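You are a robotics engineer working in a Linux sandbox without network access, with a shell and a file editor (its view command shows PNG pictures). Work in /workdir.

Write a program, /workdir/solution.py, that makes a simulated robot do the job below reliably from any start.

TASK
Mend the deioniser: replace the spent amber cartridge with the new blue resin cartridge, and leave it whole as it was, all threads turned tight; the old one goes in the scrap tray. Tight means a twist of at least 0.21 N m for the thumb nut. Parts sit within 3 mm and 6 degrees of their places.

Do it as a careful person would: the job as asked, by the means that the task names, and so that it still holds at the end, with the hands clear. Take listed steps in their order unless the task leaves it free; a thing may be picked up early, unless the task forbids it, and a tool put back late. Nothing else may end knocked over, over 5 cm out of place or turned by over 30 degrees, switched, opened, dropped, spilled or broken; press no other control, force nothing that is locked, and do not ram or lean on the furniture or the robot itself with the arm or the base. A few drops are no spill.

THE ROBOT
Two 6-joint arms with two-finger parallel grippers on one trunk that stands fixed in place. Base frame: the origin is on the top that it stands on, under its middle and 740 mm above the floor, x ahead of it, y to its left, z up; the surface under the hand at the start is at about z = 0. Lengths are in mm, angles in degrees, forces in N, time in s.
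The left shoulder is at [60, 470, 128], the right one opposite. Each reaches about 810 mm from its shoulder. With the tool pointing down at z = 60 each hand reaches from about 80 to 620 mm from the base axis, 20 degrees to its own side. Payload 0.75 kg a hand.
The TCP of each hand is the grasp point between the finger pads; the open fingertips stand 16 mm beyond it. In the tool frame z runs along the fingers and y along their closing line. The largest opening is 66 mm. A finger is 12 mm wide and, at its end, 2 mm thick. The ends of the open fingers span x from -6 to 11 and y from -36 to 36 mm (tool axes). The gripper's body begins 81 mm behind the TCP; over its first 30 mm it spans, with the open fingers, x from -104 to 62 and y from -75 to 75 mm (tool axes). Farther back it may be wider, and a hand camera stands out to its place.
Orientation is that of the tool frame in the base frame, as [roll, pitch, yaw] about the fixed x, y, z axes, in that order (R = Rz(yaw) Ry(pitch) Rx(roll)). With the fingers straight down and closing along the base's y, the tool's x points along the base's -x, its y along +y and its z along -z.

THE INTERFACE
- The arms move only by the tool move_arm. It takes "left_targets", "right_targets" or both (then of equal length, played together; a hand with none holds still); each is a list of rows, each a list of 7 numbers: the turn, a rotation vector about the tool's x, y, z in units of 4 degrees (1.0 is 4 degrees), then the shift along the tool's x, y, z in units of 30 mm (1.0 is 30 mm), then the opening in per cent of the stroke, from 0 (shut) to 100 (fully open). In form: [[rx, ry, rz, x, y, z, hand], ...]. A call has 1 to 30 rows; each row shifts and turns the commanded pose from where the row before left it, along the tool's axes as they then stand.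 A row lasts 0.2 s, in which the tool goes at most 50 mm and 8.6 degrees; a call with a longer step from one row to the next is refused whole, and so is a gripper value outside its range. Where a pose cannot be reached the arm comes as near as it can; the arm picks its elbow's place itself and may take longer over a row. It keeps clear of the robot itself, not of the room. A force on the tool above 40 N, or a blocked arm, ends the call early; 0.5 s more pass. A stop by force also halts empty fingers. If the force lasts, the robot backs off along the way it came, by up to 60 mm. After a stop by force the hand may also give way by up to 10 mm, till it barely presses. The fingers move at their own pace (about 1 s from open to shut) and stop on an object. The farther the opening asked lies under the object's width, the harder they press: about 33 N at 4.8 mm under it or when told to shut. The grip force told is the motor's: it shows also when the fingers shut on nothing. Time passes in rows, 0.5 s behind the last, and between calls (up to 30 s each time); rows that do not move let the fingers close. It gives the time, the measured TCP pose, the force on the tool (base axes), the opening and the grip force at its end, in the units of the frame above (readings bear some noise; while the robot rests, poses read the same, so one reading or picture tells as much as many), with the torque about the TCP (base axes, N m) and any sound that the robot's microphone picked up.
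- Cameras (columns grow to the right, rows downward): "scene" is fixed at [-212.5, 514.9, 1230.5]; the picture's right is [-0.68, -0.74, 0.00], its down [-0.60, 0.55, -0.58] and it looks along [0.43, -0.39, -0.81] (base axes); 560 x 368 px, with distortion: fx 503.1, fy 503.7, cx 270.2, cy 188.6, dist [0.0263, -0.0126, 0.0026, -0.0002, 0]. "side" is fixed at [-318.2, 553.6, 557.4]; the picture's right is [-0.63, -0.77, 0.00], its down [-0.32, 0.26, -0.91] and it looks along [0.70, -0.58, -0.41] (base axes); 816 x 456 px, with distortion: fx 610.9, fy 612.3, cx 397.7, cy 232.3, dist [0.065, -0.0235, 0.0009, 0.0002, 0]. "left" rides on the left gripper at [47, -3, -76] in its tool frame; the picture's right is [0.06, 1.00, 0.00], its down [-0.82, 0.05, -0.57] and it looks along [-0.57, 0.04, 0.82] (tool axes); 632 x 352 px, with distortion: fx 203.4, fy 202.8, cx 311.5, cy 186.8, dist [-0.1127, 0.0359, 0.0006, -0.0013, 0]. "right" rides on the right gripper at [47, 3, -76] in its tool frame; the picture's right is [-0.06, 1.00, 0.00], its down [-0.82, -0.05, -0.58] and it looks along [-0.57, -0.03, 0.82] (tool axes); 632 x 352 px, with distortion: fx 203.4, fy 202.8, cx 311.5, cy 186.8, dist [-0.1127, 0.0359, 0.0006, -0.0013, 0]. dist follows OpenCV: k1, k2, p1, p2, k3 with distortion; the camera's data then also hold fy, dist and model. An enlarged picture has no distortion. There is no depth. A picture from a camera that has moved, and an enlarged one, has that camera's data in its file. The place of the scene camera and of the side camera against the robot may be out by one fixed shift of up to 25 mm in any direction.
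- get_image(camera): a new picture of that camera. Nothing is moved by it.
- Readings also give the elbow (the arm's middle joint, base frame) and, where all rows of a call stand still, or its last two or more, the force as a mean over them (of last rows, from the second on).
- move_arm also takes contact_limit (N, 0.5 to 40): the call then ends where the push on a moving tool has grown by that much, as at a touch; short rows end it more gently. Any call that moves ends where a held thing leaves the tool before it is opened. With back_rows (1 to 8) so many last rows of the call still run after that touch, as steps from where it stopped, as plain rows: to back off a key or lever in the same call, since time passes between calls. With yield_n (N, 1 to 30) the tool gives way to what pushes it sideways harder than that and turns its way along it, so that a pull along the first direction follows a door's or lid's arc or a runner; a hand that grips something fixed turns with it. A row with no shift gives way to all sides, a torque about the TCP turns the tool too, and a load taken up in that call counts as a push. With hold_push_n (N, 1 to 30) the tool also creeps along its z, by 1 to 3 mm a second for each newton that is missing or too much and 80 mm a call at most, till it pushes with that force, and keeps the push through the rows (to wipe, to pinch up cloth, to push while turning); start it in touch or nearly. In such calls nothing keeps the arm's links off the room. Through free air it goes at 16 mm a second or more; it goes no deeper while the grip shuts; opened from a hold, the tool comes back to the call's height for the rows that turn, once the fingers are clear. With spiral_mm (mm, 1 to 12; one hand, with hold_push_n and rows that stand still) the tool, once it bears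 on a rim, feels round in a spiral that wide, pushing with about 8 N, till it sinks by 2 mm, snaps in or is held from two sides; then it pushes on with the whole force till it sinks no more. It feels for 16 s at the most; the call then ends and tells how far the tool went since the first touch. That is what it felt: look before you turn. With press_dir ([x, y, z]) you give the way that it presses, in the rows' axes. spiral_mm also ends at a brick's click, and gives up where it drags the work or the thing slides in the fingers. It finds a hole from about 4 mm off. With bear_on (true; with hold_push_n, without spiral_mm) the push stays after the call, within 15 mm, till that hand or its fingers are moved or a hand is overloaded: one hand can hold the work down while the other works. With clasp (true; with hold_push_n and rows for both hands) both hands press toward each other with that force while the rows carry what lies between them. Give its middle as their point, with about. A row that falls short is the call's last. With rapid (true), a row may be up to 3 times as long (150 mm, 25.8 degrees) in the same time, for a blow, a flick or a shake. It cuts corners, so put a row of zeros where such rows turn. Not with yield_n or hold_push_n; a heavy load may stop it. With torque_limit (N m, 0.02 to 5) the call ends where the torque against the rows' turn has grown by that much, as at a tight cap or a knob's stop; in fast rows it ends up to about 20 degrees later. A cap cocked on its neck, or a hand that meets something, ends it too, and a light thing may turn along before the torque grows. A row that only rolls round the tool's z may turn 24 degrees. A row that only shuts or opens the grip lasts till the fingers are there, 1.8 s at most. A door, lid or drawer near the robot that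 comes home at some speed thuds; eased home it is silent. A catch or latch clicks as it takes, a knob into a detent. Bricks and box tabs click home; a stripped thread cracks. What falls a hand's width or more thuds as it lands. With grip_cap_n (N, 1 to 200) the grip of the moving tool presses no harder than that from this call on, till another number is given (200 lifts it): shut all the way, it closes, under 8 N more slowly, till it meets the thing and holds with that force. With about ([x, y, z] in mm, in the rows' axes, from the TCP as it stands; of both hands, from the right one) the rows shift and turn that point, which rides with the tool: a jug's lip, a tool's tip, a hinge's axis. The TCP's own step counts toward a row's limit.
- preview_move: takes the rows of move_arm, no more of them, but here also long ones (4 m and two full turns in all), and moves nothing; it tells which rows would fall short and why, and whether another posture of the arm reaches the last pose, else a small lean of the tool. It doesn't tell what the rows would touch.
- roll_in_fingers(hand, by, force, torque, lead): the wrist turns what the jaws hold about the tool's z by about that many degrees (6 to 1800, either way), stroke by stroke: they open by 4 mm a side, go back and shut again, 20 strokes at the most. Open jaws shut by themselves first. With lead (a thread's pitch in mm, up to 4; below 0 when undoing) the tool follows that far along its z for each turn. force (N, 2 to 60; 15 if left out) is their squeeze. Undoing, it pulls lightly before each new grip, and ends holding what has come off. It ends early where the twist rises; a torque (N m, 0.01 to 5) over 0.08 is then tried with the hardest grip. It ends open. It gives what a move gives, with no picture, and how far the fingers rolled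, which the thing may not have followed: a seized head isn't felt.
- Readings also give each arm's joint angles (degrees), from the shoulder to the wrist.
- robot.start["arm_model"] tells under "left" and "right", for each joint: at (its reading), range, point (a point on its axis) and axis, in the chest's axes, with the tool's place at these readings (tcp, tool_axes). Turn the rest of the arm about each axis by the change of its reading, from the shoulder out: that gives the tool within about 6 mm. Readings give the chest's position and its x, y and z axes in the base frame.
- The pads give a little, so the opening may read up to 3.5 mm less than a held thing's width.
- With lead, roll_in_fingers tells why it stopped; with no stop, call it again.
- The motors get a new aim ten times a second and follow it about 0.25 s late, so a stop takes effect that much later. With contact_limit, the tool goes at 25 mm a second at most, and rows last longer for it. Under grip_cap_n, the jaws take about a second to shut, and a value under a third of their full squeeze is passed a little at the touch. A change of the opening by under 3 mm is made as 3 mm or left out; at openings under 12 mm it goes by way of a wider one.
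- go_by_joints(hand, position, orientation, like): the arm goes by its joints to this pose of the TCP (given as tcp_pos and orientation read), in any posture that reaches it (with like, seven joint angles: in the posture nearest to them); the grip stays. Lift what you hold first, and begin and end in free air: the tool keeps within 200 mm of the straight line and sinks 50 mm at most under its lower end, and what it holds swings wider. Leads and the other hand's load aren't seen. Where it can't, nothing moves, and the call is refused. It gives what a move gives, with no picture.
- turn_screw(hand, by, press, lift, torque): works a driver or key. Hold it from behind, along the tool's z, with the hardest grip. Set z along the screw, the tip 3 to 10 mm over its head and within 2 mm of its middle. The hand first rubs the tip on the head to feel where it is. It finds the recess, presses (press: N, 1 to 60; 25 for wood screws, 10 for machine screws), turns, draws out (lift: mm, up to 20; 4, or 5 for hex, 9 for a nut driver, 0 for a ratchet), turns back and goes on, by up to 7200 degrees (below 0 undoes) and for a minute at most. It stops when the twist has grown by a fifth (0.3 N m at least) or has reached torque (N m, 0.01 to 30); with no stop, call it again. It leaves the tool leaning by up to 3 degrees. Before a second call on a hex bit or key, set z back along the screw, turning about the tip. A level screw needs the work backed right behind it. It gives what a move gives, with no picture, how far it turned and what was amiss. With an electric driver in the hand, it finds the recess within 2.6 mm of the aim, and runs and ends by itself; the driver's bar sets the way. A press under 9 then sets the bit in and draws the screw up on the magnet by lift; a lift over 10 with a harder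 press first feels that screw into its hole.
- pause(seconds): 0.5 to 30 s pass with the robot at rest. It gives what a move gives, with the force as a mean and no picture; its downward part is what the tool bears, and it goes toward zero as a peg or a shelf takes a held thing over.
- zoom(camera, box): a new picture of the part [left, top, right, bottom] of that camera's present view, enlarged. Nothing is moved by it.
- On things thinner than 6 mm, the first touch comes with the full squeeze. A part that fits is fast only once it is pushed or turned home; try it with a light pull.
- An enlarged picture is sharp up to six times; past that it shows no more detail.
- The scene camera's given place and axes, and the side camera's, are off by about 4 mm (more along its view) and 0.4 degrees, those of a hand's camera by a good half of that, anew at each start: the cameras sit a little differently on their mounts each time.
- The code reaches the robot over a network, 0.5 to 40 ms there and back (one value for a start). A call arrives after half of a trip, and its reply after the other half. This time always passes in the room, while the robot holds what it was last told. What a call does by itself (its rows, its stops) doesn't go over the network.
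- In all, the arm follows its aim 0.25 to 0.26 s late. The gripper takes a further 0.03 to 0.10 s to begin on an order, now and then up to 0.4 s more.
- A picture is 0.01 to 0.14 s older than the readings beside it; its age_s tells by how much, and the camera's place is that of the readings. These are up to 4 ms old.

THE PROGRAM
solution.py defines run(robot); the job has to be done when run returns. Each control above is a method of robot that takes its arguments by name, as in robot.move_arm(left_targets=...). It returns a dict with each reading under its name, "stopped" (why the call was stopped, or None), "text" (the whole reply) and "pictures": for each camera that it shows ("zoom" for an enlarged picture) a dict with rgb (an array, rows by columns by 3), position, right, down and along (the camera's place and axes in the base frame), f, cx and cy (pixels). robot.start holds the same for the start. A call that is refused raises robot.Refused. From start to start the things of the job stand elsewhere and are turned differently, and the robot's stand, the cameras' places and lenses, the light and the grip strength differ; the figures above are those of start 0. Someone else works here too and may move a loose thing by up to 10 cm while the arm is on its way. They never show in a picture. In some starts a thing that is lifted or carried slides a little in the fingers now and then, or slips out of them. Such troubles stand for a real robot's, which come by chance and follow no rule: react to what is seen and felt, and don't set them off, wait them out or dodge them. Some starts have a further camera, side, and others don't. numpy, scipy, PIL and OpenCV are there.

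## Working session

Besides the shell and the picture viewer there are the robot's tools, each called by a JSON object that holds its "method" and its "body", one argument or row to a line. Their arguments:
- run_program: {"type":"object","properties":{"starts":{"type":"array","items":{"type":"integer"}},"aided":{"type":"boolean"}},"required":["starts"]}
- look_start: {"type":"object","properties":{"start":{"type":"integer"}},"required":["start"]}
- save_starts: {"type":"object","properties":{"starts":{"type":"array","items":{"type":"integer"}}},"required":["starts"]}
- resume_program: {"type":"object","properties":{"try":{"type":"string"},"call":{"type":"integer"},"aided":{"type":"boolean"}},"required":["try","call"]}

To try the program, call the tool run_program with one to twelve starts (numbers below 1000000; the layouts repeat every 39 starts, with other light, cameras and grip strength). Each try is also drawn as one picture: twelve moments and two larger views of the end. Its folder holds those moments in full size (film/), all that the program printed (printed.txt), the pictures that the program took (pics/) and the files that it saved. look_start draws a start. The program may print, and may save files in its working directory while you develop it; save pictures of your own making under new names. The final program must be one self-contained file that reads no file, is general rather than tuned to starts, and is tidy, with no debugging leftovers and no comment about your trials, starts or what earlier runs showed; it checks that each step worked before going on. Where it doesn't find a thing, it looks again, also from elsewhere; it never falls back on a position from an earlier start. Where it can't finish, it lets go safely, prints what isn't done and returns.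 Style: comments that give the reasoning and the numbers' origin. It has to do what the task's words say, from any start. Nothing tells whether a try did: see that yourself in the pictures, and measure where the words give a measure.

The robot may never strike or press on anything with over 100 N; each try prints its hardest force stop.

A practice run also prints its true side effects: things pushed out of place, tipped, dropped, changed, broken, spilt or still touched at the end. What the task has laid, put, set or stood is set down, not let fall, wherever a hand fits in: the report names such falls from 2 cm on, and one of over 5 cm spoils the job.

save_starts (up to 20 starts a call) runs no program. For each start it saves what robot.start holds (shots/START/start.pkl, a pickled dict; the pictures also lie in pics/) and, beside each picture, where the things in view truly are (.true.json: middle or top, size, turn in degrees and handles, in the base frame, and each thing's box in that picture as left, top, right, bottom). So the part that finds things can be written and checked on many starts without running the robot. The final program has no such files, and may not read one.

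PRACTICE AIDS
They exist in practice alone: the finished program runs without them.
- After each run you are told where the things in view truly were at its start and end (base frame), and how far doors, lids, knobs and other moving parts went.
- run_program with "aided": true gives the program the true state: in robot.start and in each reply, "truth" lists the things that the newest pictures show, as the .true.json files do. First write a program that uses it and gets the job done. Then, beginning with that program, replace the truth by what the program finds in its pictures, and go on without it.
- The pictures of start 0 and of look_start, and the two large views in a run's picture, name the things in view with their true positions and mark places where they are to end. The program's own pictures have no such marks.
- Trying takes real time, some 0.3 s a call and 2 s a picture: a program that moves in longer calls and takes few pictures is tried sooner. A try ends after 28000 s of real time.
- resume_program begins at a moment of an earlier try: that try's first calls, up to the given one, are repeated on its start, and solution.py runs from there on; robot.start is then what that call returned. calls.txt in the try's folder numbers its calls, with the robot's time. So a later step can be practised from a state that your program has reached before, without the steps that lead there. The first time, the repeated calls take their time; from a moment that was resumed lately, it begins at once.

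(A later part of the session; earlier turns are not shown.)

{"method": "run_program", "body": {
  "starts": [1001,1002,1003,1004,1005,1006,1007,1008,1009,1010,1011,1012],
  "aided": false
}}

```text
start 1001: the program ran to its end; ended at 999 s after 759 calls; force stops 0; side effects: none; picture: runs/084_start1001/film.png
truly, at the start (base frame, mm): deioniser base middle [214.0, 224.0, 67.0], turned -136.0 degrees; carbon cartridge middle [255.0, 264.0, 64.0], turned -136.0 degrees; blue resin cartridge middle [390.0, 232.0, 42.0], turned 31.0 degrees; fine filter cartridge middle [172.0, 183.0, 64.0], turned -136.0 degrees; deioniser head middle [214.0, 224.0, 105.0], turned -136.0 degrees; pressure sleeve middle [285.0, 294.0, 118.0], turned -136.0 degrees; pressure sleeve middle [142.0, 154.0, 118.0], turned -136.0 degrees; thumb nut middle [285.0, 294.0, 131.0], turned -136.0 degrees; thumb nut middle [142.0, 154.0, 131.0], turned -136.0 degrees; spent amber cartridge middle [214.0, 224.0, 64.0], turned -136.0 degrees; spent tray top [232.0, -65.0, 4.0], turned -86.0 degrees; sonde body middle [340.0, -480.0, 38.0], turned -90.0 degrees; sealing ring middle [215.0, -480.0, 16.0], turned -90.0 degrees; battery middle [248.0, -355.0, 30.0], turned -90.0 degrees; seal rest middle [215.0, -480.0, 7.0], turned -90.0 degrees; battery middle [202.0, -355.0, 30.0], turned -90.0 degrees
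truly, at the end (base frame, mm): deioniser base middle [213.0, 224.0, 67.0], turned -136.0 degrees; carbon cartridge middle [255.0, 264.0, 64.0], turned -136.0 degrees; blue resin cartridge middle [213.0, 224.0, 64.0], turned 0.0 degrees; fine filter cartridge middle [171.0, 184.0, 64.0], turned -136.0 degrees; deioniser head middle [213.0, 224.0, 105.0], turned -136.0 degrees; pressure sleeve middle [285.0, 293.0, 118.0], turned -123.0 degrees; pressure sleeve middle [140.0, 156.0, 118.0], turned -169.0 degrees; thumb nut middle [285.0, 293.0, 131.0], turned 169.0 degrees; thumb nut middle [140.0, 155.0, 130.0], turned -97.0 degrees; spent amber cartridge middle [197.0, -55.0, 46.0], turned -145.0 degrees; spent tray top [232.0, -65.0, 4.0], turned -86.0 degrees; sonde body middle [340.0, -480.0, 38.0], turned -90.0 degrees; sealing ring middle [215.0, -480.0, 16.0], turned -90.0 degrees; battery middle [248.0, -355.0, 30.0], turned -90.0 degrees; seal rest middle [215.0, -480.0, 7.0], turned -90.0 degrees; battery middle [202.0, -355.0, 30.0], turned -90.0 degrees
The deioniser is mended.

start 1002: the program ran to its end; ended at 995 s after 754 calls; force stops 0; side effects: none; picture: runs/084_start1002/film.png
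truly, at the start (base frame, mm): deioniser base middle [354.0, 353.0, 67.0], turned -87.0 degrees; carbon cartridge middle [351.0, 411.0, 64.0], turned -87.0 degrees; blue resin cartridge middle [257.0, 314.0, 42.0], turned 50.0 degrees; fine filter cartridge middle [357.0, 295.0, 64.0], turned -87.0 degrees; deioniser head middle [354.0, 353.0, 105.0], turned -87.0 degrees; pressure sleeve middle [349.0, 453.0, 118.0], turned -87.0 degrees; pressure sleeve middle [359.0, 253.0, 118.0], turned -87.0 degrees; thumb nut middle [349.0, 453.0, 131.0], turned -87.0 degrees; thumb nut middle [359.0, 253.0, 131.0], turned -87.0 degrees; spent amber cartridge middle [354.0, 353.0, 64.0], turned -87.0 degrees; spent tray top [202.0, 70.0, 4.0], turned -143.0 degrees; sonde body middle [340.0, -480.0, 38.0], turned -90.0 degrees; battery middle [248.0, -355.0, 30.0], turned -90.0 degrees; sealing ring middle [215.0, -480.0, 16.0], turned -90.0 degrees; battery middle [202.0, -355.0, 30.0], turned -90.0 degrees; seal rest middle [215.0, -480.0, 7.0], turned -90.0 degrees
truly, at the end (base frame, mm): deioniser base middle [352.0, 353.0, 67.0], turned -88.0 degrees; carbon cartridge middle [350.0, 411.0, 64.0], turned -88.0 degrees; blue resin cartridge middle [352.0, 353.0, 64.0], turned 69.0 degrees; fine filter cartridge middle [354.0, 295.0, 64.0], turned -88.0 degrees; deioniser head middle [352.0, 353.0, 105.0], turned -88.0 degrees; pressure sleeve middle [348.0, 452.0, 118.0], turned -104.0 degrees; pressure sleeve middle [356.0, 253.0, 117.0], turned -73.0 degrees; thumb nut middle [349.0, 452.0, 131.0], turned -17.0 degrees; thumb nut middle [356.0, 253.0, 130.0], turned 83.0 degrees; spent amber cartridge middle [191.0, 107.0, 46.0], turned -143.0 degrees; spent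 tray top [202.0, 70.0, 4.0], turned -143.0 degrees; sonde body middle [340.0, -480.0, 38.0], turned -90.0 degrees; battery middle [248.0, -355.0, 30.0], turned -90.0 degrees; sealing ring middle [215.0, -480.0, 16.0], turned -90.0 degrees; leaflet middle [540.0, 142.0, 133.0], turned -84.0 degrees; seal rest middle [215.0, -480.0, 7.0], turned -90.0 degrees
The deioniser is mended.

start 1003: the program ran to its end; ended at 947 s after 755 calls; force stops 0; side effects: none; picture: runs/084_start1003/film.png
truly, at the start (base frame, mm): deioniser base middle [236.0, 199.0, 67.0], turned -44.0 degrees; carbon cartridge middle [194.0, 239.0, 64.0], turned -44.0 degrees; blue resin cartridge middle [301.0, 425.0, 42.0], turned 121.0 degrees; fine filter cartridge middle [278.0, 159.0, 64.0], turned -44.0 degrees; deioniser head middle [236.0, 199.0, 105.0], turned -44.0 degrees; pressure sleeve middle [164.0, 268.0, 118.0], turned -44.0 degrees; pressure sleeve middle [308.0, 130.0, 118.0], turned -44.0 degrees; thumb nut middle [164.0, 268.0, 131.0], turned -44.0 degrees; thumb nut middle [308.0, 130.0, 131.0], turned -44.0 degrees; spent amber cartridge middle [236.0, 199.0, 64.0], turned -44.0 degrees; spent tray top [326.0, -80.0, 4.0], turned -21.0 degrees; sonde body middle [340.0, -480.0, 38.0], turned -90.0 degrees; sealing ring middle [215.0, -480.0, 16.0], turned -90.0 degrees; battery middle [248.0, -355.0, 30.0], turned -90.0 degrees; seal rest middle [215.0, -480.0, 7.0], turned -90.0 degrees; battery middle [202.0, -355.0, 30.0], turned -90.0 degrees
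truly, at the end (base frame, mm): deioniser base middle [236.0, 199.0, 67.0], turned -44.0 degrees; carbon cartridge middle [194.0, 239.0, 64.0], turned -44.0 degrees; blue resin cartridge middle [236.0, 199.0, 64.0], turned 62.0 degrees; fine filter cartridge middle [278.0, 159.0, 64.0], turned -44.0 degrees; deioniser head middle [237.0, 198.0, 105.0], turned -44.0 degrees; pressure sleeve middle [164.0, 268.0, 118.0], turned -29.0 degrees; pressure sleeve middle [309.0, 130.0, 118.0], turned -161.0 degrees; thumb nut middle [164.0, 268.0, 131.0], turned -129.0 degrees; thumb nut middle [308.0, 130.0, 130.0], turned 105.0 degrees; spent amber cartridge middle [330.0, -42.0, 46.0], turned -51.0 degrees; spent tray top [326.0, -80.0, 4.0], turned -21.0 degrees; sonde body middle [340.0, -480.0, 38.0], turned -90.0 degrees; sealing ring middle [215.0, -480.0, 16.0], turned -90.0 degrees; battery middle [248.0, -355.0, 30.0], turned -90.0 degrees; seal rest middle [215.0, -480.0, 7.0], turned -90.0 degrees; battery middle [202.0, -355.0, 30.0], turned -90.0 degrees
The deioniser is mended.

start 1004: the program ran to its end; ended at 956 s after 743 calls; force stops 0; side effects: none; picture: runs/084_start1004/film.png
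truly, at the start (base frame, mm): deioniser base middle [170.0, 152.0, 67.0], turned -112.0 degrees; carbon cartridge middle [191.0, 206.0, 64.0], turned -112.0 degrees; blue resin cartridge middle [331.0, 158.0, 42.0], turned 138.0 degrees; fine filter cartridge middle [148.0, 98.0, 64.0], turned -112.0 degrees; deioniser head middle [170.0, 152.0, 105.0], turned -112.0 degrees; pressure sleeve middle [206.0, 245.0, 118.0], turned -112.0 degrees; pressure sleeve middle [133.0, 59.0, 118.0], turned -112.0 degrees; thumb nut middle [206.0, 245.0, 131.0], turned -112.0 degrees; thumb nut middle [133.0, 59.0, 131.0], turned -112.0 degrees; spent amber cartridge middle [170.0, 152.0, 64.0], turned -112.0 degrees; spent tray top [366.0, 31.0, 4.0], turned 124.0 degrees; sonde body middle [340.0, -480.0, 38.0], turned -90.0 degrees; sealing ring middle [215.0, -480.0, 16.0], turned -90.0 degrees; battery middle [248.0, -355.0, 30.0], turned -90.0 degrees; seal rest middle [215.0, -480.0, 7.0], turned -90.0 degrees; battery middle [202.0, -355.0, 30.0], turned -90.0 degrees
truly, at the end (base frame, mm): deioniser base middle [169.0, 152.0, 67.0], turned -112.0 degrees; carbon cartridge middle [191.0, 206.0, 64.0], turned -112.0 degrees; blue resin cartridge middle [169.0, 152.0, 64.0], turned 101.0 degrees; fine filter cartridge middle [148.0, 98.0, 64.0], turned -112.0 degrees; deioniser head middle [170.0, 151.0, 105.0], turned -112.0 degrees; pressure sleeve middle [206.0, 244.0, 118.0], turned -111.0 degrees; pressure sleeve middle [132.0, 59.0, 117.0], turned -23.0 degrees; thumb nut middle [206.0, 245.0, 131.0], turned -153.0 degrees; thumb nut middle [132.0, 59.0, 130.0], turned 16.0 degrees; spent amber cartridge middle [353.0, 28.0, 46.0], turned -100.0 degrees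; spent tray top [366.0, 31.0, 4.0], turned 124.0 degrees; sonde body middle [340.0, -480.0, 38.0], turned -90.0 degrees; sealing ring middle [215.0, -480.0, 16.0], turned -90.0 degrees; battery middle [248.0, -355.0, 30.0], turned -90.0 degrees; seal rest middle [215.0, -480.0, 7.0], turned -90.0 degrees; battery middle [202.0, -355.0, 30.0], turned -90.0 degrees
The deioniser is mended.

start 1005: the program ran to its end; ended at 1114 s after 845 calls; force stops 0; side effects: none; picture: runs/084_start1005/film.png
truly, at the start (base frame, mm): deioniser base middle [413.0, 181.0, 67.0], turned -88.0 degrees; carbon cartridge middle [411.0, 239.0, 64.0], turned -88.0 degrees; blue resin cartridge middle [303.0, 136.0, 42.0], turned 34.0 degrees; fine filter cartridge middle [415.0, 123.0, 64.0], turned -88.0 degrees; deioniser head middle [413.0, 181.0, 105.0], turned -88.0 degrees; pressure sleeve middle [409.0, 281.0, 118.0], turned -88.0 degrees; pressure sleeve middle [417.0, 81.0, 118.0], turned -88.0 degrees; thumb nut middle [409.0, 281.0, 131.0], turned -88.0 degrees; thumb nut middle [417.0, 81.0, 131.0], turned -88.0 degrees; spent amber cartridge middle [413.0, 181.0, 64.0], turned -88.0 degrees; spent tray top [240.0, -35.0, 4.0], turned -122.0 degrees; sealing ring middle [265.0, -430.0, 16.0], turned -90.0 degrees; sonde body middle [390.0, -430.0, 38.0], turned -90.0 degrees; seal rest middle [265.0, -430.0, 7.0], turned -90.0 degrees; leaflet middle [574.0, 202.0, 133.0], turned -90.0 degrees; battery middle [298.0, -305.0, 30.0], turned -90.0 degrees
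truly, at the end (base frame, mm): deioniser base middle [412.0, 181.0, 67.0], turned -88.0 degrees; carbon cartridge middle [410.0, 239.0, 64.0], turned -88.0 degrees; blue resin cartridge middle [412.0, 181.0, 64.0], turned 51.0 degrees; fine filter cartridge middle [414.0, 123.0, 64.0], turned -88.0 degrees; deioniser head middle [412.0, 181.0, 105.0], turned -88.0 degrees; pressure sleeve middle [409.0, 281.0, 118.0], turned -88.0 degrees; pressure sleeve middle [416.0, 81.0, 117.0], turned -145.0 degrees; thumb nut middle [409.0, 281.0, 131.0], turned 42.0 degrees; thumb nut middle [415.0, 81.0, 130.0], turned 90.0 degrees; spent amber cartridge middle [215.0, -3.0, 46.0], turned -117.0 degrees; spent tray top [240.0, -35.0, 4.0], turned -122.0 degrees; leaflet middle [574.0, 202.0, 133.0], turned -90.0 degrees; sealing ring middle [265.0, -430.0, 16.0], turned -90.0 degrees; sonde body middle [390.0, -430.0, 38.0], turned -90.0 degrees; seal rest middle [265.0, -430.0, 7.0], turned -90.0 degrees; battery middle [298.0, -305.0, 30.0], turned -90.0 degrees
The deioniser is mended.

start 1006: the program ran to its end; ended at 1024 s after 795 calls; force stops 0; side effects: none; picture: runs/084_start1006/film.png
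truly, at the start (base frame, mm): deioniser base middle [311.0, 345.0, 67.0], turned -101.0 degrees; carbon cartridge middle [322.0, 402.0, 64.0], turned -101.0 degrees; blue resin cartridge middle [431.0, 122.0, 42.0], turned -146.0 degrees; fine filter cartridge middle [301.0, 288.0, 64.0], turned -101.0 degrees; deioniser head middle [311.0, 345.0, 105.0], turned -101.0 degrees; pressure sleeve middle [330.0, 444.0, 118.0], turned -101.0 degrees; pressure sleeve middle [293.0, 247.0, 118.0], turned -101.0 degrees; thumb nut middle [330.0, 444.0, 131.0], turned -101.0 degrees; thumb nut middle [293.0, 247.0, 131.0], turned -101.0 degrees; spent amber cartridge middle [311.0, 345.0, 64.0], turned -101.0 degrees; spent tray top [323.0, 35.0, 4.0], turned -14.0 degrees; sealing ring middle [265.0, -480.0, 16.0], turned -90.0 degrees; battery middle [298.0, -355.0, 30.0], turned -90.0 degrees; sonde body middle [390.0, -480.0, 38.0], turned -90.0 degrees; battery middle [252.0, -355.0, 30.0], turned -90.0 degrees; seal rest middle [265.0, -480.0, 7.0], turned -90.0 degrees
truly, at the end (base frame, mm): deioniser base middle [311.0, 346.0, 67.0], turned -101.0 degrees; carbon cartridge middle [322.0, 402.0, 64.0], turned -101.0 degrees; blue resin cartridge middle [311.0, 345.0, 64.0], turned -140.0 degrees; fine filter cartridge middle [301.0, 288.0, 64.0], turned -100.0 degrees; deioniser head middle [311.0, 345.0, 105.0], turned -100.0 degrees; pressure sleeve middle [330.0, 443.0, 118.0], turned -86.0 degrees; pressure sleeve middle [294.0, 247.0, 117.0], turned -115.0 degrees; thumb nut middle [329.0, 444.0, 131.0], turned 97.0 degrees; thumb nut middle [293.0, 247.0, 130.0], turned -147.0 degrees; spent amber cartridge middle [320.0, 74.0, 46.0], turned -131.0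 degrees; spent tray top [323.0, 35.0, 4.0], turned -14.0 degrees; sealing ring middle [265.0, -480.0, 16.0], turned -90.0 degrees; battery middle [298.0, -355.0, 30.0], turned -90.0 degrees; sonde body middle [390.0, -480.0, 38.0], turned -90.0 degrees; battery middle [252.0, -355.0, 30.0], turned -90.0 degrees; seal rest middle [265.0, -480.0, 7.0], turned -90.0 degrees
The deioniser is mended.

start 1007: the program ran to its end; ended at 1036 s after 812 calls; force stops 0; side effects: none; picture: runs/084_start1007/film.png
truly, at the start (base frame, mm): deioniser base middle [328.0, 147.0, 67.0], turned -94.0 degrees; carbon cartridge middle [332.0, 204.0, 64.0], turned -94.0 degrees; blue resin cartridge middle [206.0, 255.0, 42.0], turned 3.0 degrees; fine filter cartridge middle [325.0, 89.0, 64.0], turned -94.0 degrees; deioniser head middle [328.0, 147.0, 105.0], turned -94.0 degrees; pressure sleeve middle [335.0, 246.0, 118.0], turned -94.0 degrees; pressure sleeve middle [322.0, 47.0, 118.0], turned -94.0 degrees; thumb nut middle [335.0, 246.0, 131.0], turned -94.0 degrees; thumb nut middle [322.0, 47.0, 131.0], turned -94.0 degrees; spent amber cartridge middle [328.0, 147.0, 64.0], turned -94.0 degrees; spent tray top [242.0, -95.0, 4.0], turned -100.0 degrees; sonde body middle [340.0, -480.0, 38.0], turned -90.0 degrees; sealing ring middle [215.0, -480.0, 16.0], turned -90.0 degrees; battery middle [248.0, -355.0, 30.0], turned -90.0 degrees; seal rest middle [215.0, -480.0, 7.0], turned -90.0 degrees; battery middle [202.0, -355.0, 30.0], turned -90.0 degrees
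truly, at the end (base frame, mm): deioniser base middle [326.0, 147.0, 67.0], turned -95.0 degrees; carbon cartridge middle [331.0, 204.0, 64.0], turned -95.0 degrees; blue resin cartridge middle [326.0, 147.0, 64.0], turned -14.0 degrees; fine filter cartridge middle [322.0, 89.0, 64.0], turned -95.0 degrees; deioniser head middle [326.0, 147.0, 105.0], turned -95.0 degrees; pressure sleeve middle [334.0, 247.0, 118.0], turned -96.0 degrees; pressure sleeve middle [319.0, 46.0, 117.0], turned -96.0 degrees; thumb nut middle [335.0, 246.0, 131.0], turned 164.0 degrees; thumb nut middle [318.0, 47.0, 130.0], turned 147.0 degrees; spent amber cartridge middle [209.0, -78.0, 46.0], turned -115.0 degrees; spent tray top [243.0, -95.0, 4.0], turned -100.0 degrees; leaflet middle [527.0, 112.0, 133.0], turned -82.0 degrees; sonde body middle [340.0, -480.0, 38.0], turned -90.0 degrees; sealing ring middle [215.0, -480.0, 16.0], turned -90.0 degrees; battery middle [248.0, -355.0, 30.0], turned -90.0 degrees; seal rest middle [215.0, -480.0, 7.0], turned -90.0 degrees
The deioniser is mended.

start 1008: the program ran to its end; ended at 756 s after 523 calls; force stops 0; side effects: none; picture: runs/084_start1008/film.png
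truly, at the start (base frame, mm): deioniser base middle [316.0, 161.0, 67.0], turned -91.0 degrees; carbon cartridge middle [316.0, 219.0, 64.0], turned -91.0 degrees; blue resin cartridge middle [211.0, 44.0, 42.0], turned -170.0 degrees; fine filter cartridge middle [315.0, 103.0, 64.0], turned -91.0 degrees; deioniser head middle [316.0, 161.0, 105.0], turned -91.0 degrees; pressure sleeve middle [317.0, 261.0, 118.0], turned -91.0 degrees; pressure sleeve middle [315.0, 61.0, 118.0], turned -91.0 degrees; thumb nut middle [317.0, 261.0, 131.0], turned -91.0 degrees; thumb nut middle [315.0, 61.0, 131.0], turned -91.0 degrees; spent amber cartridge middle [316.0, 161.0, 64.0], turned -91.0 degrees; spent tray top [182.0, -98.0, 4.0], turned -83.0 degrees; scrap tray middle [182.0, -98.0, 12.0], turned -83.0 degrees; leaflet middle [531.0, 181.0, 133.0], turned -92.0 degrees; turbidity probe middle [265.0, -285.0, 37.0], turned -90.0 degrees; acidity probe middle [310.0, -285.0, 37.0], turned -90.0 degrees; oxygen probe middle [220.0, -285.0, 37.0], turned -90.0 degrees
truly, at the end (base frame, mm): deioniser base middle [315.0, 161.0, 67.0], turned -91.0 degrees; carbon cartridge middle [316.0, 219.0, 64.0], turned -91.0 degrees; cartridge seal middle [316.0, 219.0, 95.0], turned -91.0 degrees; blue resin cartridge middle [210.0, 44.0, 42.0], turned -170.0 degrees; cartridge seal middle [215.0, 42.0, 81.0], turned -113.0 degrees; fine filter cartridge middle [314.0, 103.0, 64.0], turned -91.0 degrees; cartridge seal middle [314.0, 103.0, 95.0], turned -91.0 degrees; deioniser head middle [198.0, 221.0, 8.0], turned -105.0 degrees; pressure sleeve middle [281.0, 410.0, 5.0], turned -59.0 degrees; pressure sleeve middle [128.0, 50.0, 5.0], turned -29.0 degrees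; thumb nut middle [340.0, 361.0, 8.0], turned 148.0 degrees; thumb nut middle [93.0, 148.0, 8.0], turned 132.0 degrees; spent amber cartridge middle [315.0, 161.0, 64.0], turned -91.0 degrees; spent tray top [182.0, -98.0, 4.0], turned -83.0 degrees; battery middle [248.0, -355.0, 30.0], turned -90.0 degrees; battery middle [202.0, -355.0, 30.0], turned -90.0 degrees
Trying to move the seal to the blue cartridge: stopped in row 4 (left hand): the held thing left the tool; the commanded pose is now the measured one.
Trying to move the seal to the blue cartridge: the seal was not found again.
Trying to move the seal to the blue cartridge: the seal was not found again.
Trying to move the seal to the blue cartridge: the seal was not found again.
Trying to move the seal to the blue cartridge: the seal was not found again.
Trying to move the seal to the blue cartridge: the seal was not found again.
Not done: move the seal to the blue cartridge; stand the amber cartridge in the tray; put in the blue cartridge; make sure of its seal; put on the head; put on the sleeve 1; put on the sleeve 2; screw on the nut 1; screw on the nut 2; tighten the nuts; check the deioniser.

start 1009: the program ran to its end; ended at 1031 s after 800 calls; force stops 0; side effects: none; picture: runs/084_start1009/film.png
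truly, at the start (base frame, mm): deioniser base middle [289.0, 145.0, 67.0], turned -61.0 degrees; carbon cartridge middle [261.0, 195.0, 64.0], turned -61.0 degrees; blue resin cartridge middle [266.0, 335.0, 42.0], turned 85.0 degrees; fine filter cartridge middle [318.0, 94.0, 64.0], turned -61.0 degrees; deioniser head middle [289.0, 145.0, 105.0], turned -61.0 degrees; pressure sleeve middle [240.0, 232.0, 118.0], turned -61.0 degrees; pressure sleeve middle [338.0, 57.0, 118.0], turned -61.0 degrees; thumb nut middle [240.0, 232.0, 131.0], turned -61.0 degrees; thumb nut middle [338.0, 57.0, 131.0], turned -61.0 degrees; spent amber cartridge middle [289.0, 145.0, 64.0], turned -61.0 degrees; spent tray top [335.0, -106.0, 4.0], turned -90.0 degrees; sonde body middle [340.0, -480.0, 38.0], turned -90.0 degrees; sealing ring middle [215.0, -480.0, 16.0], turned -90.0 degrees; battery middle [248.0, -355.0, 30.0], turned -90.0 degrees; seal rest middle [215.0, -480.0, 7.0], turned -90.0 degrees; battery middle [202.0, -355.0, 30.0], turned -90.0 degrees
truly, at the end (base frame, mm): deioniser base middle [289.0, 145.0, 67.0], turned -61.0 degrees; carbon cartridge middle [261.0, 195.0, 64.0], turned -61.0 degrees; blue resin cartridge middle [289.0, 145.0, 64.0], turned 69.0 degrees; fine filter cartridge middle [317.0, 94.0, 64.0], turned -61.0 degrees; deioniser head middle [290.0, 144.0, 105.0], turned -61.0 degrees; pressure sleeve middle [240.0, 231.0, 118.0], turned -61.0 degrees; pressure sleeve middle [338.0, 58.0, 117.0], turned -1.0 degrees; thumb nut middle [240.0, 232.0, 131.0], turned 118.0 degrees; thumb nut middle [338.0, 57.0, 130.0], turned -109.0 degrees; spent amber cartridge middle [300.0, -103.0, 46.0], turned -75.0 degrees; spent tray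 top [335.0, -106.0, 4.0], turned -90.0 degrees; sonde body middle [340.0, -480.0, 38.0], turned -90.0 degrees; sealing ring middle [215.0, -480.0, 16.0], turned -90.0 degrees; battery middle [248.0, -355.0, 30.0], turned -90.0 degrees; seal rest middle [215.0, -480.0, 7.0], turned -90.0 degrees; battery middle [202.0, -355.0, 30.0], turned -90.0 degrees
The deioniser is mended.

start 1010: the program ran to its end; ended at 1021 s after 788 calls; force stops 0; side effects: none; picture: runs/084_start1010/film.png
truly, at the start (base frame, mm): deioniser base middle [198.0, 290.0, 67.0], turned -101.0 degrees; carbon cartridge middle [209.0, 347.0, 64.0], turned -101.0 degrees; blue resin cartridge middle [380.0, 187.0, 42.0], turned 78.0 degrees; fine filter cartridge middle [188.0, 233.0, 64.0], turned -101.0 degrees; deioniser head middle [198.0, 290.0, 105.0], turned -101.0 degrees; pressure sleeve middle [217.0, 388.0, 118.0], turned -101.0 degrees; pressure sleeve middle [180.0, 192.0, 118.0], turned -101.0 degrees; thumb nut middle [217.0, 388.0, 131.0], turned -101.0 degrees; thumb nut middle [180.0, 192.0, 131.0], turned -101.0 degrees; spent amber cartridge middle [198.0, 290.0, 64.0], turned -101.0 degrees; spent tray top [327.0, 38.0, 4.0], turned 111.0 degrees; leaflet middle [547.0, 291.0, 133.0], turned -92.0 degrees; sonde body middle [340.0, -430.0, 38.0], turned -90.0 degrees; sealing ring middle [215.0, -430.0, 16.0], turned -90.0 degrees; seal rest middle [215.0, -430.0, 7.0], turned -90.0 degrees; battery middle [248.0, -305.0, 30.0], turned -90.0 degrees
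truly, at the end (base frame, mm): deioniser base middle [198.0, 290.0, 67.0], turned -100.0 degrees; carbon cartridge middle [208.0, 347.0, 64.0], turned -100.0 degrees; blue resin cartridge middle [198.0, 290.0, 64.0], turned 52.0 degrees; fine filter cartridge middle [188.0, 233.0, 64.0], turned -100.0 degrees; deioniser head middle [198.0, 290.0, 105.0], turned -100.0 degrees; pressure sleeve middle [216.0, 388.0, 118.0], turned -114.0 degrees; pressure sleeve middle [180.0, 192.0, 118.0], turned -55.0 degrees; thumb nut middle [215.0, 389.0, 131.0], turned -42.0 degrees; thumb nut middle [180.0, 192.0, 130.0], turned -4.0 degrees; spent amber cartridge middle [293.0, 38.0, 46.0], turned -114.0 degrees; spent tray top [327.0, 38.0, 4.0], turned 111.0 degrees; sonde body middle [340.0, -430.0, 38.0], turned -90.0 degrees; sealing ring middle [215.0, -430.0, 16.0], turned -90.0 degrees; seal rest middle [215.0, -430.0, 7.0], turned -90.0 degrees; battery middle [248.0, -305.0, 30.0], turned -90.0 degrees; battery middle [202.0, -305.0, 30.0], turned -90.0 degrees
The deioniser is mended.

start 1011: the program ran to its end; ended at 1011 s after 811 calls; force stops 0; side effects: none; picture: runs/084_start1011/film.png
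truly, at the start (base frame, mm): deioniser base middle [253.0, 209.0, 67.0], turned -116.0 degrees; carbon cartridge middle [278.0, 261.0, 64.0], turned -116.0 degrees; blue resin cartridge middle [422.0, 219.0, 42.0], turned 168.0 degrees; fine filter cartridge middle [227.0, 157.0, 64.0], turned -116.0 degrees; deioniser head middle [253.0, 209.0, 105.0], turned -116.0 degrees; pressure sleeve middle [297.0, 299.0, 118.0], turned -116.0 degrees; pressure sleeve middle [209.0, 119.0, 118.0], turned -116.0 degrees; thumb nut middle [297.0, 299.0, 131.0], turned -116.0 degrees; thumb nut middle [209.0, 119.0, 131.0], turned -116.0 degrees; spent amber cartridge middle [253.0, 209.0, 64.0], turned -116.0 degrees; spent tray top [356.0, -31.0, 4.0], turned 83.0 degrees; sonde body middle [340.0, -480.0, 38.0], turned -90.0 degrees; sealing ring middle [215.0, -480.0, 16.0], turned -90.0 degrees; battery middle [248.0, -355.0, 30.0], turned -90.0 degrees; seal rest middle [215.0, -480.0, 7.0], turned -90.0 degrees; battery middle [202.0, -355.0, 30.0], turned -90.0 degrees
truly, at the end (base frame, mm): deioniser base middle [252.0, 210.0, 67.0], turned -116.0 degrees; carbon cartridge middle [277.0, 262.0, 64.0], turned -117.0 degrees; blue resin cartridge middle [252.0, 210.0, 64.0], turned 158.0 degrees; fine filter cartridge middle [226.0, 157.0, 64.0], turned -116.0 degrees; deioniser head middle [252.0, 209.0, 105.0], turned -116.0 degrees; pressure sleeve middle [296.0, 299.0, 118.0], turned -115.0 degrees; pressure sleeve middle [208.0, 120.0, 117.0], turned 79.0 degrees; thumb nut middle [296.0, 299.0, 131.0], turned 149.0 degrees; thumb nut middle [207.0, 120.0, 130.0], turned -46.0 degrees; spent amber cartridge middle [325.0, -14.0, 46.0], turned -127.0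 degrees; spent tray top [356.0, -31.0, 4.0], turned 83.0 degrees; sonde body middle [340.0, -480.0, 38.0], turned -90.0 degrees; sealing ring middle [215.0, -480.0, 16.0], turned -90.0 degrees; battery middle [248.0, -355.0, 30.0], turned -90.0 degrees; seal rest middle [215.0, -480.0, 7.0], turned -90.0 degrees; battery middle [202.0, -355.0, 30.0], turned -90.0 degrees
Trying to take off the head: stopped in row 1 (left hand): the held thing left the tool; the commanded pose is now the measured one.
The deioniser is mended.

start 1012: the program ran to its end; ended at 989 s after 753 calls; force stops 0; side effects: none; picture: runs/084_start1012/film.png
truly, at the start (base frame, mm): deioniser base middle [178.0, 277.0, 67.0], turned -106.0 degrees; carbon cartridge middle [194.0, 333.0, 64.0], turned -106.0 degrees; blue resin cartridge middle [318.0, 195.0, 42.0], turned -47.0 degrees; fine filter cartridge middle [162.0, 221.0, 64.0], turned -106.0 degrees; deioniser head middle [178.0, 277.0, 105.0], turned -106.0 degrees; pressure sleeve middle [206.0, 373.0, 118.0], turned -106.0 degrees; pressure sleeve middle [151.0, 181.0, 118.0], turned -106.0 degrees; thumb nut middle [206.0, 373.0, 131.0], turned -106.0 degrees; thumb nut middle [151.0, 181.0, 131.0], turned -106.0 degrees; spent amber cartridge middle [178.0, 277.0, 64.0], turned -106.0 degrees; spent tray top [159.0, 2.0, 4.0], turned 115.0 degrees; sonde body middle [340.0, -480.0, 38.0], turned -90.0 degrees; sealing ring middle [215.0, -480.0, 16.0], turned -90.0 degrees; battery middle [248.0, -355.0, 30.0], turned -90.0 degrees; seal rest middle [215.0, -480.0, 7.0], turned -90.0 degrees; battery middle [202.0, -355.0, 30.0], turned -90.0 degrees
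truly, at the end (base frame, mm): deioniser base middle [178.0, 277.0, 67.0], turned -106.0 degrees; carbon cartridge middle [194.0, 332.0, 64.0], turned -106.0 degrees; blue resin cartridge middle [178.0, 277.0, 64.0], turned -73.0 degrees; fine filter cartridge middle [162.0, 221.0, 64.0], turned -106.0 degrees; deioniser head middle [178.0, 277.0, 105.0], turned -106.0 degrees; pressure sleeve middle [205.0, 373.0, 118.0], turned -136.0 degrees; pressure sleeve middle [151.0, 181.0, 117.0], turned -1.0 degrees; thumb nut middle [206.0, 373.0, 131.0], turned 155.0 degrees; thumb nut middle [150.0, 181.0, 130.0], turned 40.0 degrees; spent amber cartridge middle [191.0, 28.0, 46.0], turned -123.0 degrees; spent tray top [159.0, 2.0, 4.0], turned 115.0 degrees; sonde body middle [340.0, -480.0, 38.0], turned -90.0 degrees; sealing ring middle [215.0, -480.0, 16.0], turned -90.0 degrees; battery middle [248.0, -355.0, 30.0], turned -90.0 degrees; seal rest middle [215.0, -480.0, 7.0], turned -90.0 degrees; battery middle [202.0, -355.0, 30.0], turned -90.0 degrees
The deioniser is mended.
```

View /workdir/runs/084_start1008/film.png

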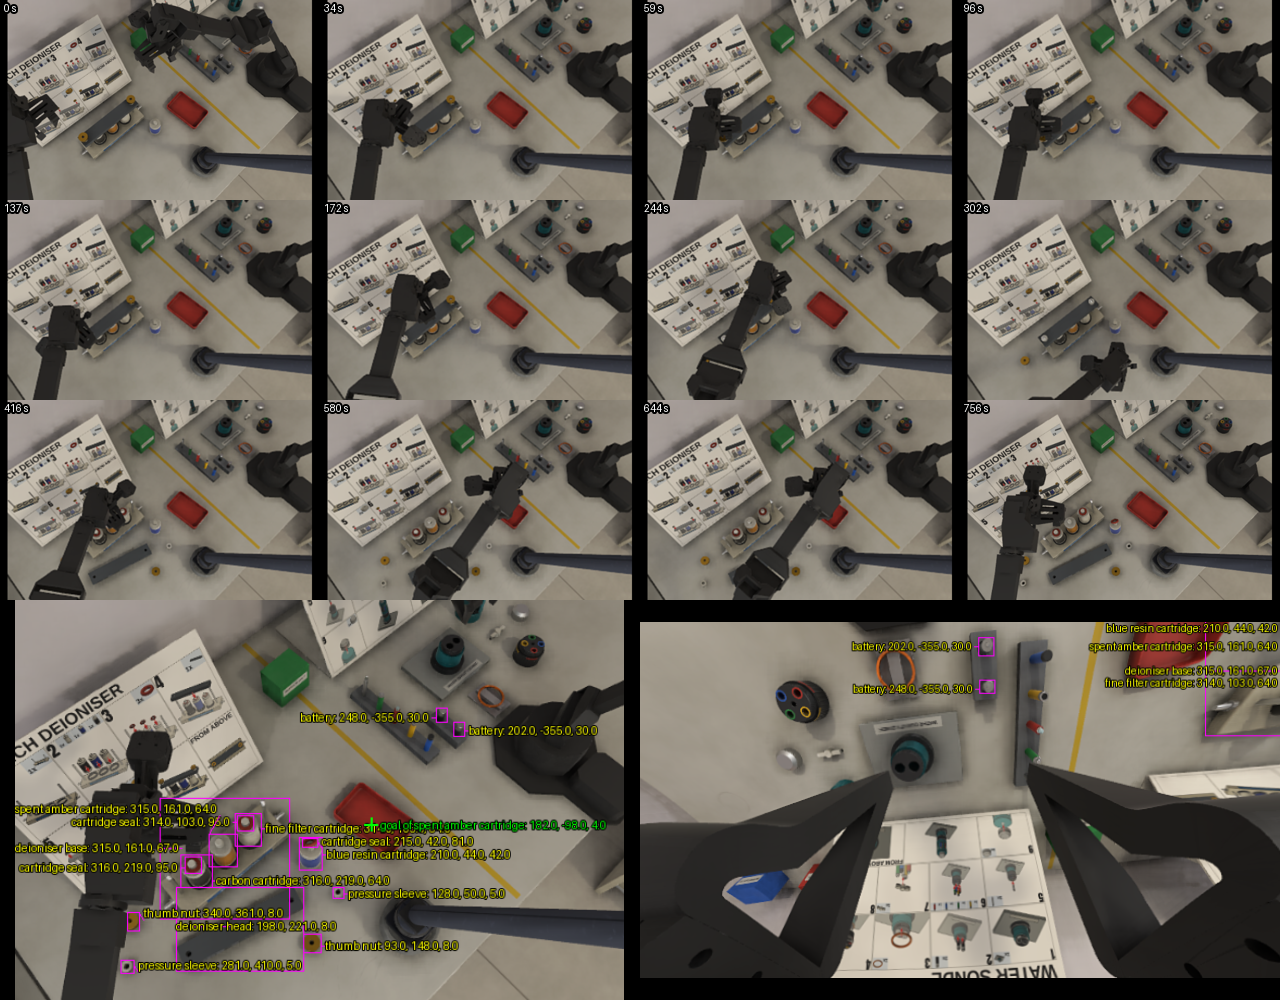

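```bash
cd /workdir && ls runs/084_start1008 && grep -n "left the tool" runs/084_start1008/calls.txt | head; sed -n 1,3p runs/084_start1008/calls.txt | cut -c1-300; ls runs/084_start1008/pics | wc -l; cat dev/h.py; cat dev/pv.py
```

```text
calls.txt
film
film.png
pics
printed.txt
solution.py
1 3.0 s move_arm
2 4.5 s move_arm
3 4.5 s get_image
318
import re,pickle,time,traceback,json,os
np.set_printoptions(precision=1,suppress=True,linewidth=200)
CFG=json.load(open('/workdir/dev/cfg.json'))
K6=np.array([1,1,1,57.3,57.3,57.3])
class Tap:
    def __init__(s,robot,n=0): s.robot=robot; s.n=n; s.start=robot.start; s.Refused=robot.Refused; s.last=robot.start
    def __getattr__(s,n):
        def f(**k):
            s.n+=1; r=getattr(s.robot,n)(**k); s.last=r
            ex=[l for l in r['text'].split('\n') if n=='move_arm' and re.search('sound|hear|click|thud|crack|left the|short',l,re.I)]
            watch(r)
            if r.get('stopped') or ex: log('!!',r.get('stopped'),ex)
            return r
        return f
SEEN={}
def watch(r):
    for t in r.get('truth',[]):
        if t['name'] in ('deioniser base','blue resin cartridge','spent tray','deioniser head','spent amber cartridge'):
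            p=np.array(t.get('centre',t.get('top'))); o=SEEN.get(t['name']); SEEN[t['name']]=p
            if o is not None and norm(p-o)>(2.5 if 'base' in t['name'] else 12) and (norm(p[:2]-ST['job'].arm.read[:2,3])>(0 if 'base' in t['name'] else 45) or ST['job'].arm.opening>0 and p[2]<20 and o[2]<20) and (ST['job'].held or '-')[:4] not in t['name']: log('## MOVED',t['name'],o,p,t['yaw'],t.get('tilt'))
LOG=open('log.txt','w'); ST={}
def log(*a):
    print('[%d]'%ST['tap'].n,*a,file=LOG); LOG.flush()
def wrap_m(cls,name,after):
    f=getattr(cls,name)
    def g(self,*a,**k):
        n=ST['tap'].n; r=f(self,*a,**k); after(self,r,ST['tap'].n-n,*a,**k); return r
    setattr(cls,name,g)
def draw(view,parts,others=[]):
    im=np.clip(view.image@inv(OPPONENT).T*view.grey,0,255).astype(np.uint8)[...,::-1].copy()
    P,*rest=part_edges(view,parts,others)
    if len(P):
        n,o,w=match(view,P,*rest,round(2*view.zoom))
        for p,k,x in zip(view.project(P),w,o): cv2.circle(im,tuple(np.round(p*8).astype(int).tolist()),8,(0,255,0) if k>0 and abs(x)<1.1*view.zoom else (0,0,255),-1,cv2.LINE_AA,3)
    return cv2.resize(im,(632,352))
_fp=fit_parts
def fit_parts(views,parts,others,*a):
    f=_fp(views,parts,others,*a); ST['fit']=(f,views,parts,others); ST.setdefault('fits',[]).append(ST['fit']); return f
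def fitinfo(tag):
    f,views,parts,others=ST['fit']; name='f%04d_%s.jpg'%(ST['tap'].n,tag.replace(' ',''))
    if CFG.get('draw',1) or f.score<.6: cv2.imwrite(name,np.hstack([draw(v,[(a,f.motion@b) for a,b in parts],others) for v in views]))
    return '%s %s sc %.2f/%d L%.2f'%(tag,f.step*K6,f.score,f.count,f.least)
_sight=Bench.sight
def sight_(self,*a):
    ST['fits']=[]; D=self.arm.device(); r=_sight(self,*a); fs=ST['fits']
    ST['fit']=next((f for f in fs if f[0].estimate[0] is self.arm.state),fs[0])
    log('  ',fitinfo('sight'),r,'' if len(fs)==1 else 'first %.2f/%d moved %s'%(fs[0][0].score,fs[0][0].count,(gap(self.arm.device(),D)*K6)[[0,1,5]])); return r
Bench.sight=sight_
_ex=Bench.examine
def ex_(s,name,*a,**k):
    ST['fits']=[]; T0=s.pose(name); r=_ex(s,name,*a,**k); fs=ST['fits']
    ST['fit']=max(fs,key=lambda f:f[0].score*f[0].count) if r is None else min(fs,key=lambda f:norm(f[0].motion@f[2][0][1]-r))
    log('  ',fitinfo('ex '+name),'' if len(fs)==1 else 'of %d first %.2f total %s'%(len(fs),fs[0][0].score,None if r is None else gap(r,T0)[:3])); return r
Bench.examine=ex_
wrap_m(Bench,'search',lambda s,r,n,name,*a,**k: log('  search',name,[(T[:2,3],round(heading(T))) for T in r[:2]]))
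TN={'nut':'thumb nut','sleeve':'pressure','seal':'cartridge seal','head':'deioniser head','amber':'amber','blue':'blue','tray':'tray'}
def truth(name,near=None):
    c=[np.array(t.get('centre',t.get('top')),float) for t in ST['tap'].last.get('truth',[]) if name in t['name']]
    return None if not c else c[0] if near is None else min(c,key=lambda p:norm(p-near))
def terr(name):
    j=ST['job']; p=middle(name,j.pose(name)); t=truth(TN[kind(name)],p)
    return '' if t is None else 'terr %s'%(j.arm.true()[:3,:3].T@(p-t))
def settled(s,r,n,T,point,*a,**k): log('   settle',r,n,apply(T,point)-apply(s.true(),point),(gap(T,s.true())*K6)[3:],terr(ST['job'].held) if ST['job'].held else '')
wrap_m(Arm,'settle',settled)
wrap_m(Arm,'plunge',lambda s,r,n,d,*a,**k: log('   plunge %.1f of %.1f n%d Fz %.1f z %.1f'%(r,d,n,s.push,s.true()[2,3])))
def sent(s,r,n,aims,*a,**k):
    if CFG.get('q')==2 and ST['job'].held: j=ST['job']; log('      send dev',apply(inv(s.device()),j.pose(j.held)[:3,3]),'F',np.array(s.reply['left_wrist_force']),'%.1f'%s.push,'lag',np.degrees(aims[-1]-s.q-s.sag(s.q)).round(2).tolist(),'q',np.degrees(s.q).round(2).tolist())
wrap_m(Arm,'send',sent)
def dev(s): return apply(inv(s.device()),s.true()[:3,3])
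wrap_m(Arm,'grip',lambda s,r,n,o,f=None: log('   grip',o,f,'w',s.width,s.reply['left_gripper_force'],'dev',dev(s)) if o==0 else None)
wrap_m(Arm,'roll',lambda s,r,n,d,*a,**k: log('   roll %d q7 %.1f M %.2f F %s dev %s'%(d,np.degrees(s.q[5]),s.torque,np.array(s.reply['left_wrist_force']),dev(s)),r or '',np.degrees(s.q[:5]).round(2).tolist() if CFG.get('q') else '') if s.opening==0 or CFG.get('q') else None)
wrap_m(Bench,'travel',lambda s,r,n,T: log(' travel',T[:3,3],'roll %d r %d err'%(s.posture(T)[6],s.arm.radius(T[:3,3])),gap(T,s.arm.true())*K6))
wrap_m(Job,'seated',lambda s,r,n,name,*a: log('  seated',name,r,(gap(s.mounted[name],HOME[name])*K6)))
wrap_m(Job,'seek',lambda s,r,n,name: log('  SOUGHT',name,s.pose(name)[:3,3],name in s.mounted))
wrap_m(Job,'catches',lambda s,r,n,name: log('  catches',r))
wrap_m(Job,'press_home',lambda s,r,n,name: log('  press_home %.1f'%r))
wrap_m(Job,'tighten',lambda s,r,n,name: log('  tighten',name,r,'friction %.3f'%np.median(s.idle)))
wrap_m(Job,'check_hold',lambda s,r,n,*a: log('  hold',s.held,s.hold[:3,3],s.hold[:2,2]*57.3,r))
import sys
_astray=Job.astray
Job.astray=lambda s,*a: 9 if CFG.get('drag') and sys._getframe(1).f_code.co_name=='wind_back' else _astray(s,*a)
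_follow=Arm.follow
def follow_(s,path,free=True):
    j=ST['job']; d=CFG.get('drop')
    if d and j.held==d[0][0] and ST.get('step',0)>=d[0][1] and len(path)>d[0][2]+2 and norm(gap(path[-1],path[0])[:3])>70:
        k=d.pop(0)[2]; q=s.q; aims=[]
        for T in path[:k+2]: q=s.aim(T,q); aims.append(s.chain(q+s.sag(q))[0])
        poses=[]
        for T in aims:
            last=poses[-1] if poses else s.command; st=gap(T,last); n=int(max(norm(st[:3])/48,np.degrees(norm(st[3:]))/8.4))+1
            poses+=[nudge(last,st*(i+1)/n) for i in range(n)]
        s.play(poses,[0]*(len(poses)-3)+[min(66,s.width+12)]*3); s.grip(0); log('DROPPED at',j.pose(j.held)[:3,3]); raise Trouble('dropped on purpose')
    return _follow(s,path,free)
Arm.follow=follow_
def tr(*names):
    r=ST['tap'].get_image(camera='scene'); log('TRUTH',*['%s %s y%d t%s|'%(t['name'][:9],np.array(t.get('centre',t.get('top'))),t['yaw'],t.get('tilt')) for t in r.get('truth',[]) if any(n in t['name'] for n in names)])
def peek(P,rad=60,cams=('scene','side')):
    robot=ST['tap']
    for cam in cams:
        if cam not in ST['cams']: continue
        v=View(robot.get_image(camera=cam)['pictures'][cam]); c=v.project(np.array(P)); k=rad*v.f[0]/norm(P-v.pose[:3,3])
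        try: robot.zoom(camera=cam,box=[int(max(0,c[0]-k)),int(max(0,c[1]-k*.6)),int(min(v.size[0],c[0]+k)),int(min(v.size[1],c[1]+k*.6))])
        except robot.Refused: pass
def save(job,i):
    r=job.arm.robot; job.arm.robot=None; rep=job.arm.reply; job.arm.reply={k:v for k,v in rep.items() if k!='pictures'}
    pickle.dump((r.n,i,ST['cams'],job.__dict__|{'arm':job.arm.__dict__|{'whole':None,'w':job.arm.whole.__dict__|{'image':None,'free':None}},'floor':job.floor and job.floor.__dict__}),open('step%02d.pkl'%i,'wb')); job.arm.robot=r
def load(robot,f):
    n,i,ST['cams'],d=pickle.load(open(f,'rb')); ST['tap']=Tap(robot,n); job=Job.__new__(Job); job.__dict__={'seal_rides':False,'idle':[],'missing':None,'hindrance':None}|d; d=job.__dict__
    a=Arm.__new__(Arm); a.__dict__=d['arm']; a.robot=ST['tap']; job.arm=a
    if 'w' in a.__dict__: a.whole=View.__new__(View); a.whole.__dict__=a.w
    if d['floor']: fl=Floor.__new__(Floor); fl.__dict__=d['floor']; job.floor=fl; fl.__dict__.setdefault('covered',fl.grid[...,0]<-1e9)
    d.setdefault('fixtures',[([can(65, 0, 180, BLACK, *a.shoulder[:2])], np.eye(4))])
    if job.floor and 'bare' not in fl.__dict__:
        g=level_grid(Floor.CENTRE,0,Floor.RADIUS,4); fl.bare=(fl.room(g)>0)&(abs(g[...,:2]-[300,190])<400).all(-1); fl.grid=g; fl.add([])
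    return job,i
def dump(job):
    ST['dumps']=ST.get('dumps',0)+1; save(job,100+ST['dumps']); tr('')
def run(robot):
    t0=time.time(); c0=time.process_time()
    if CFG.get('resume'): job,first=load(robot,'/workdir/runs/'+CFG['resume'])
    else: ST['tap']=Tap(robot); ST['cams']=list(robot.start['pictures']); job,first=Job(ST['tap']),0
    ST['job']=job; first=CFG.get('first',first)
    try:
        for i,(text,f,*a) in list(enumerate(job.steps()))[first:CFG.get('last',99)]:
            log('== STEP',i,f.__name__,*a); ST['step']=i
            def g(*a):
                try: f(*a)
                except Exception: log('XX',' '.join(re.findall(r'in (\w+)\n',traceback.format_exc()))+' '+traceback.format_exc().split('\n')[-2]); dump(job); raise
            if not job.attempt(text,g,*a): print('FAILED',text); break
            save(job,i+1); print('%d@%d'%(i+1,ST['tap'].n),end=' ')
        if 'extra' in globals(): extra(job)
    except Exception: log(traceback.format_exc()); print(traceback.format_exc()[-500:])
    print('real %.0f s cpu %.0f'%(time.time()-t0,time.process_time()-c0))
import pickle,sys,glob,time,json,os,numpy as np
sys.path.insert(0,'/workdir/dev'); from sol import *
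np.set_printoptions(precision=0,suppress=True,linewidth=200)
def load(f):
    n,i,c,d=pickle.load(open(f,'rb')); j=Job.__new__(Job); j.__dict__=d; a=Arm.__new__(Arm); a.__dict__=d['arm']; j.arm=a
    fl=Floor.__new__(Floor); fl.__dict__=d['floor']; j.floor=fl
    if 'bare' not in fl.__dict__:
        g=level_grid(Floor.CENTRE,0,Floor.RADIUS,4); fl.bare=(fl.room(g)>0)&(abs(g[...,:2]-[300,190])<400).all(-1); fl.grid=g; fl.add([])
    return j
def pic(f):
    p=json.load(open(f[:-3]+'json')); p['rgb']=cv2.imread(f)[...,::-1]; return p
def views(j,run,a,b,width=38):
    arm=j.arm; out={}; whole=None
    for f in sorted(glob.glob(f'/workdir/runs/{run}/pics/*.png')):
        n=int(os.path.basename(f).split('_')[0])
        if not a<=n<=b or 'scene' in f or 'side' in f: continue
        if 'left' in f:
            v=whole=View(pic(f)); read=v.pose@inv(inv(arm.mount)@arm.w['local'])
            P=j.posture(read); q=arm.q.copy()
            for t in np.linspace(0,1,12)[1:]:
                c=j.posture(arm.chain(arm.q)[0])*(1-t)+P*t; q=arm.solve(j.posed(c,c[2]) if t<1 else read,q,lambda q:arm.chain(q)[0])
        elif whole is None: continue
        else: v=View(pic(f),whole.grey); v.zoom=v.f[0]/whole.f[0]
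        v.pose=v.local=arm.mount@inv(read)@v.pose; v.q=q; v.width=width; v.hide_fingers(width); arm.placed([v]); out[n]=v
    return out
def draw(view,parts,others=[],half=70,k=3):
    im=np.clip(view.image@inv(OPPONENT).T*view.grey,0,255).astype(np.uint8)[...,::-1].copy()
    c=view.project(parts[0][1][:3,3]); M=np.array([[k,0,-k*(c[0]-half)],[0,k,-k*(c[1]-half)]])
    im=cv2.warpAffine(im,M,(2*half*k,2*half*k),flags=cv2.INTER_CUBIC)
    P,*rest=part_edges(view,parts,others)
    if len(P):
        n,o,w=match(view,P,*rest,round(2*view.zoom))
        for p,kk,x in zip(view.project(P),w,o): cv2.circle(im,tuple(np.round(M@np.r_[p,1]).astype(int).tolist()),2,(0,255,0) if kk>0 and abs(x)<1.1*view.zoom else (0,0,255),-1,cv2.LINE_AA)
    return im
```

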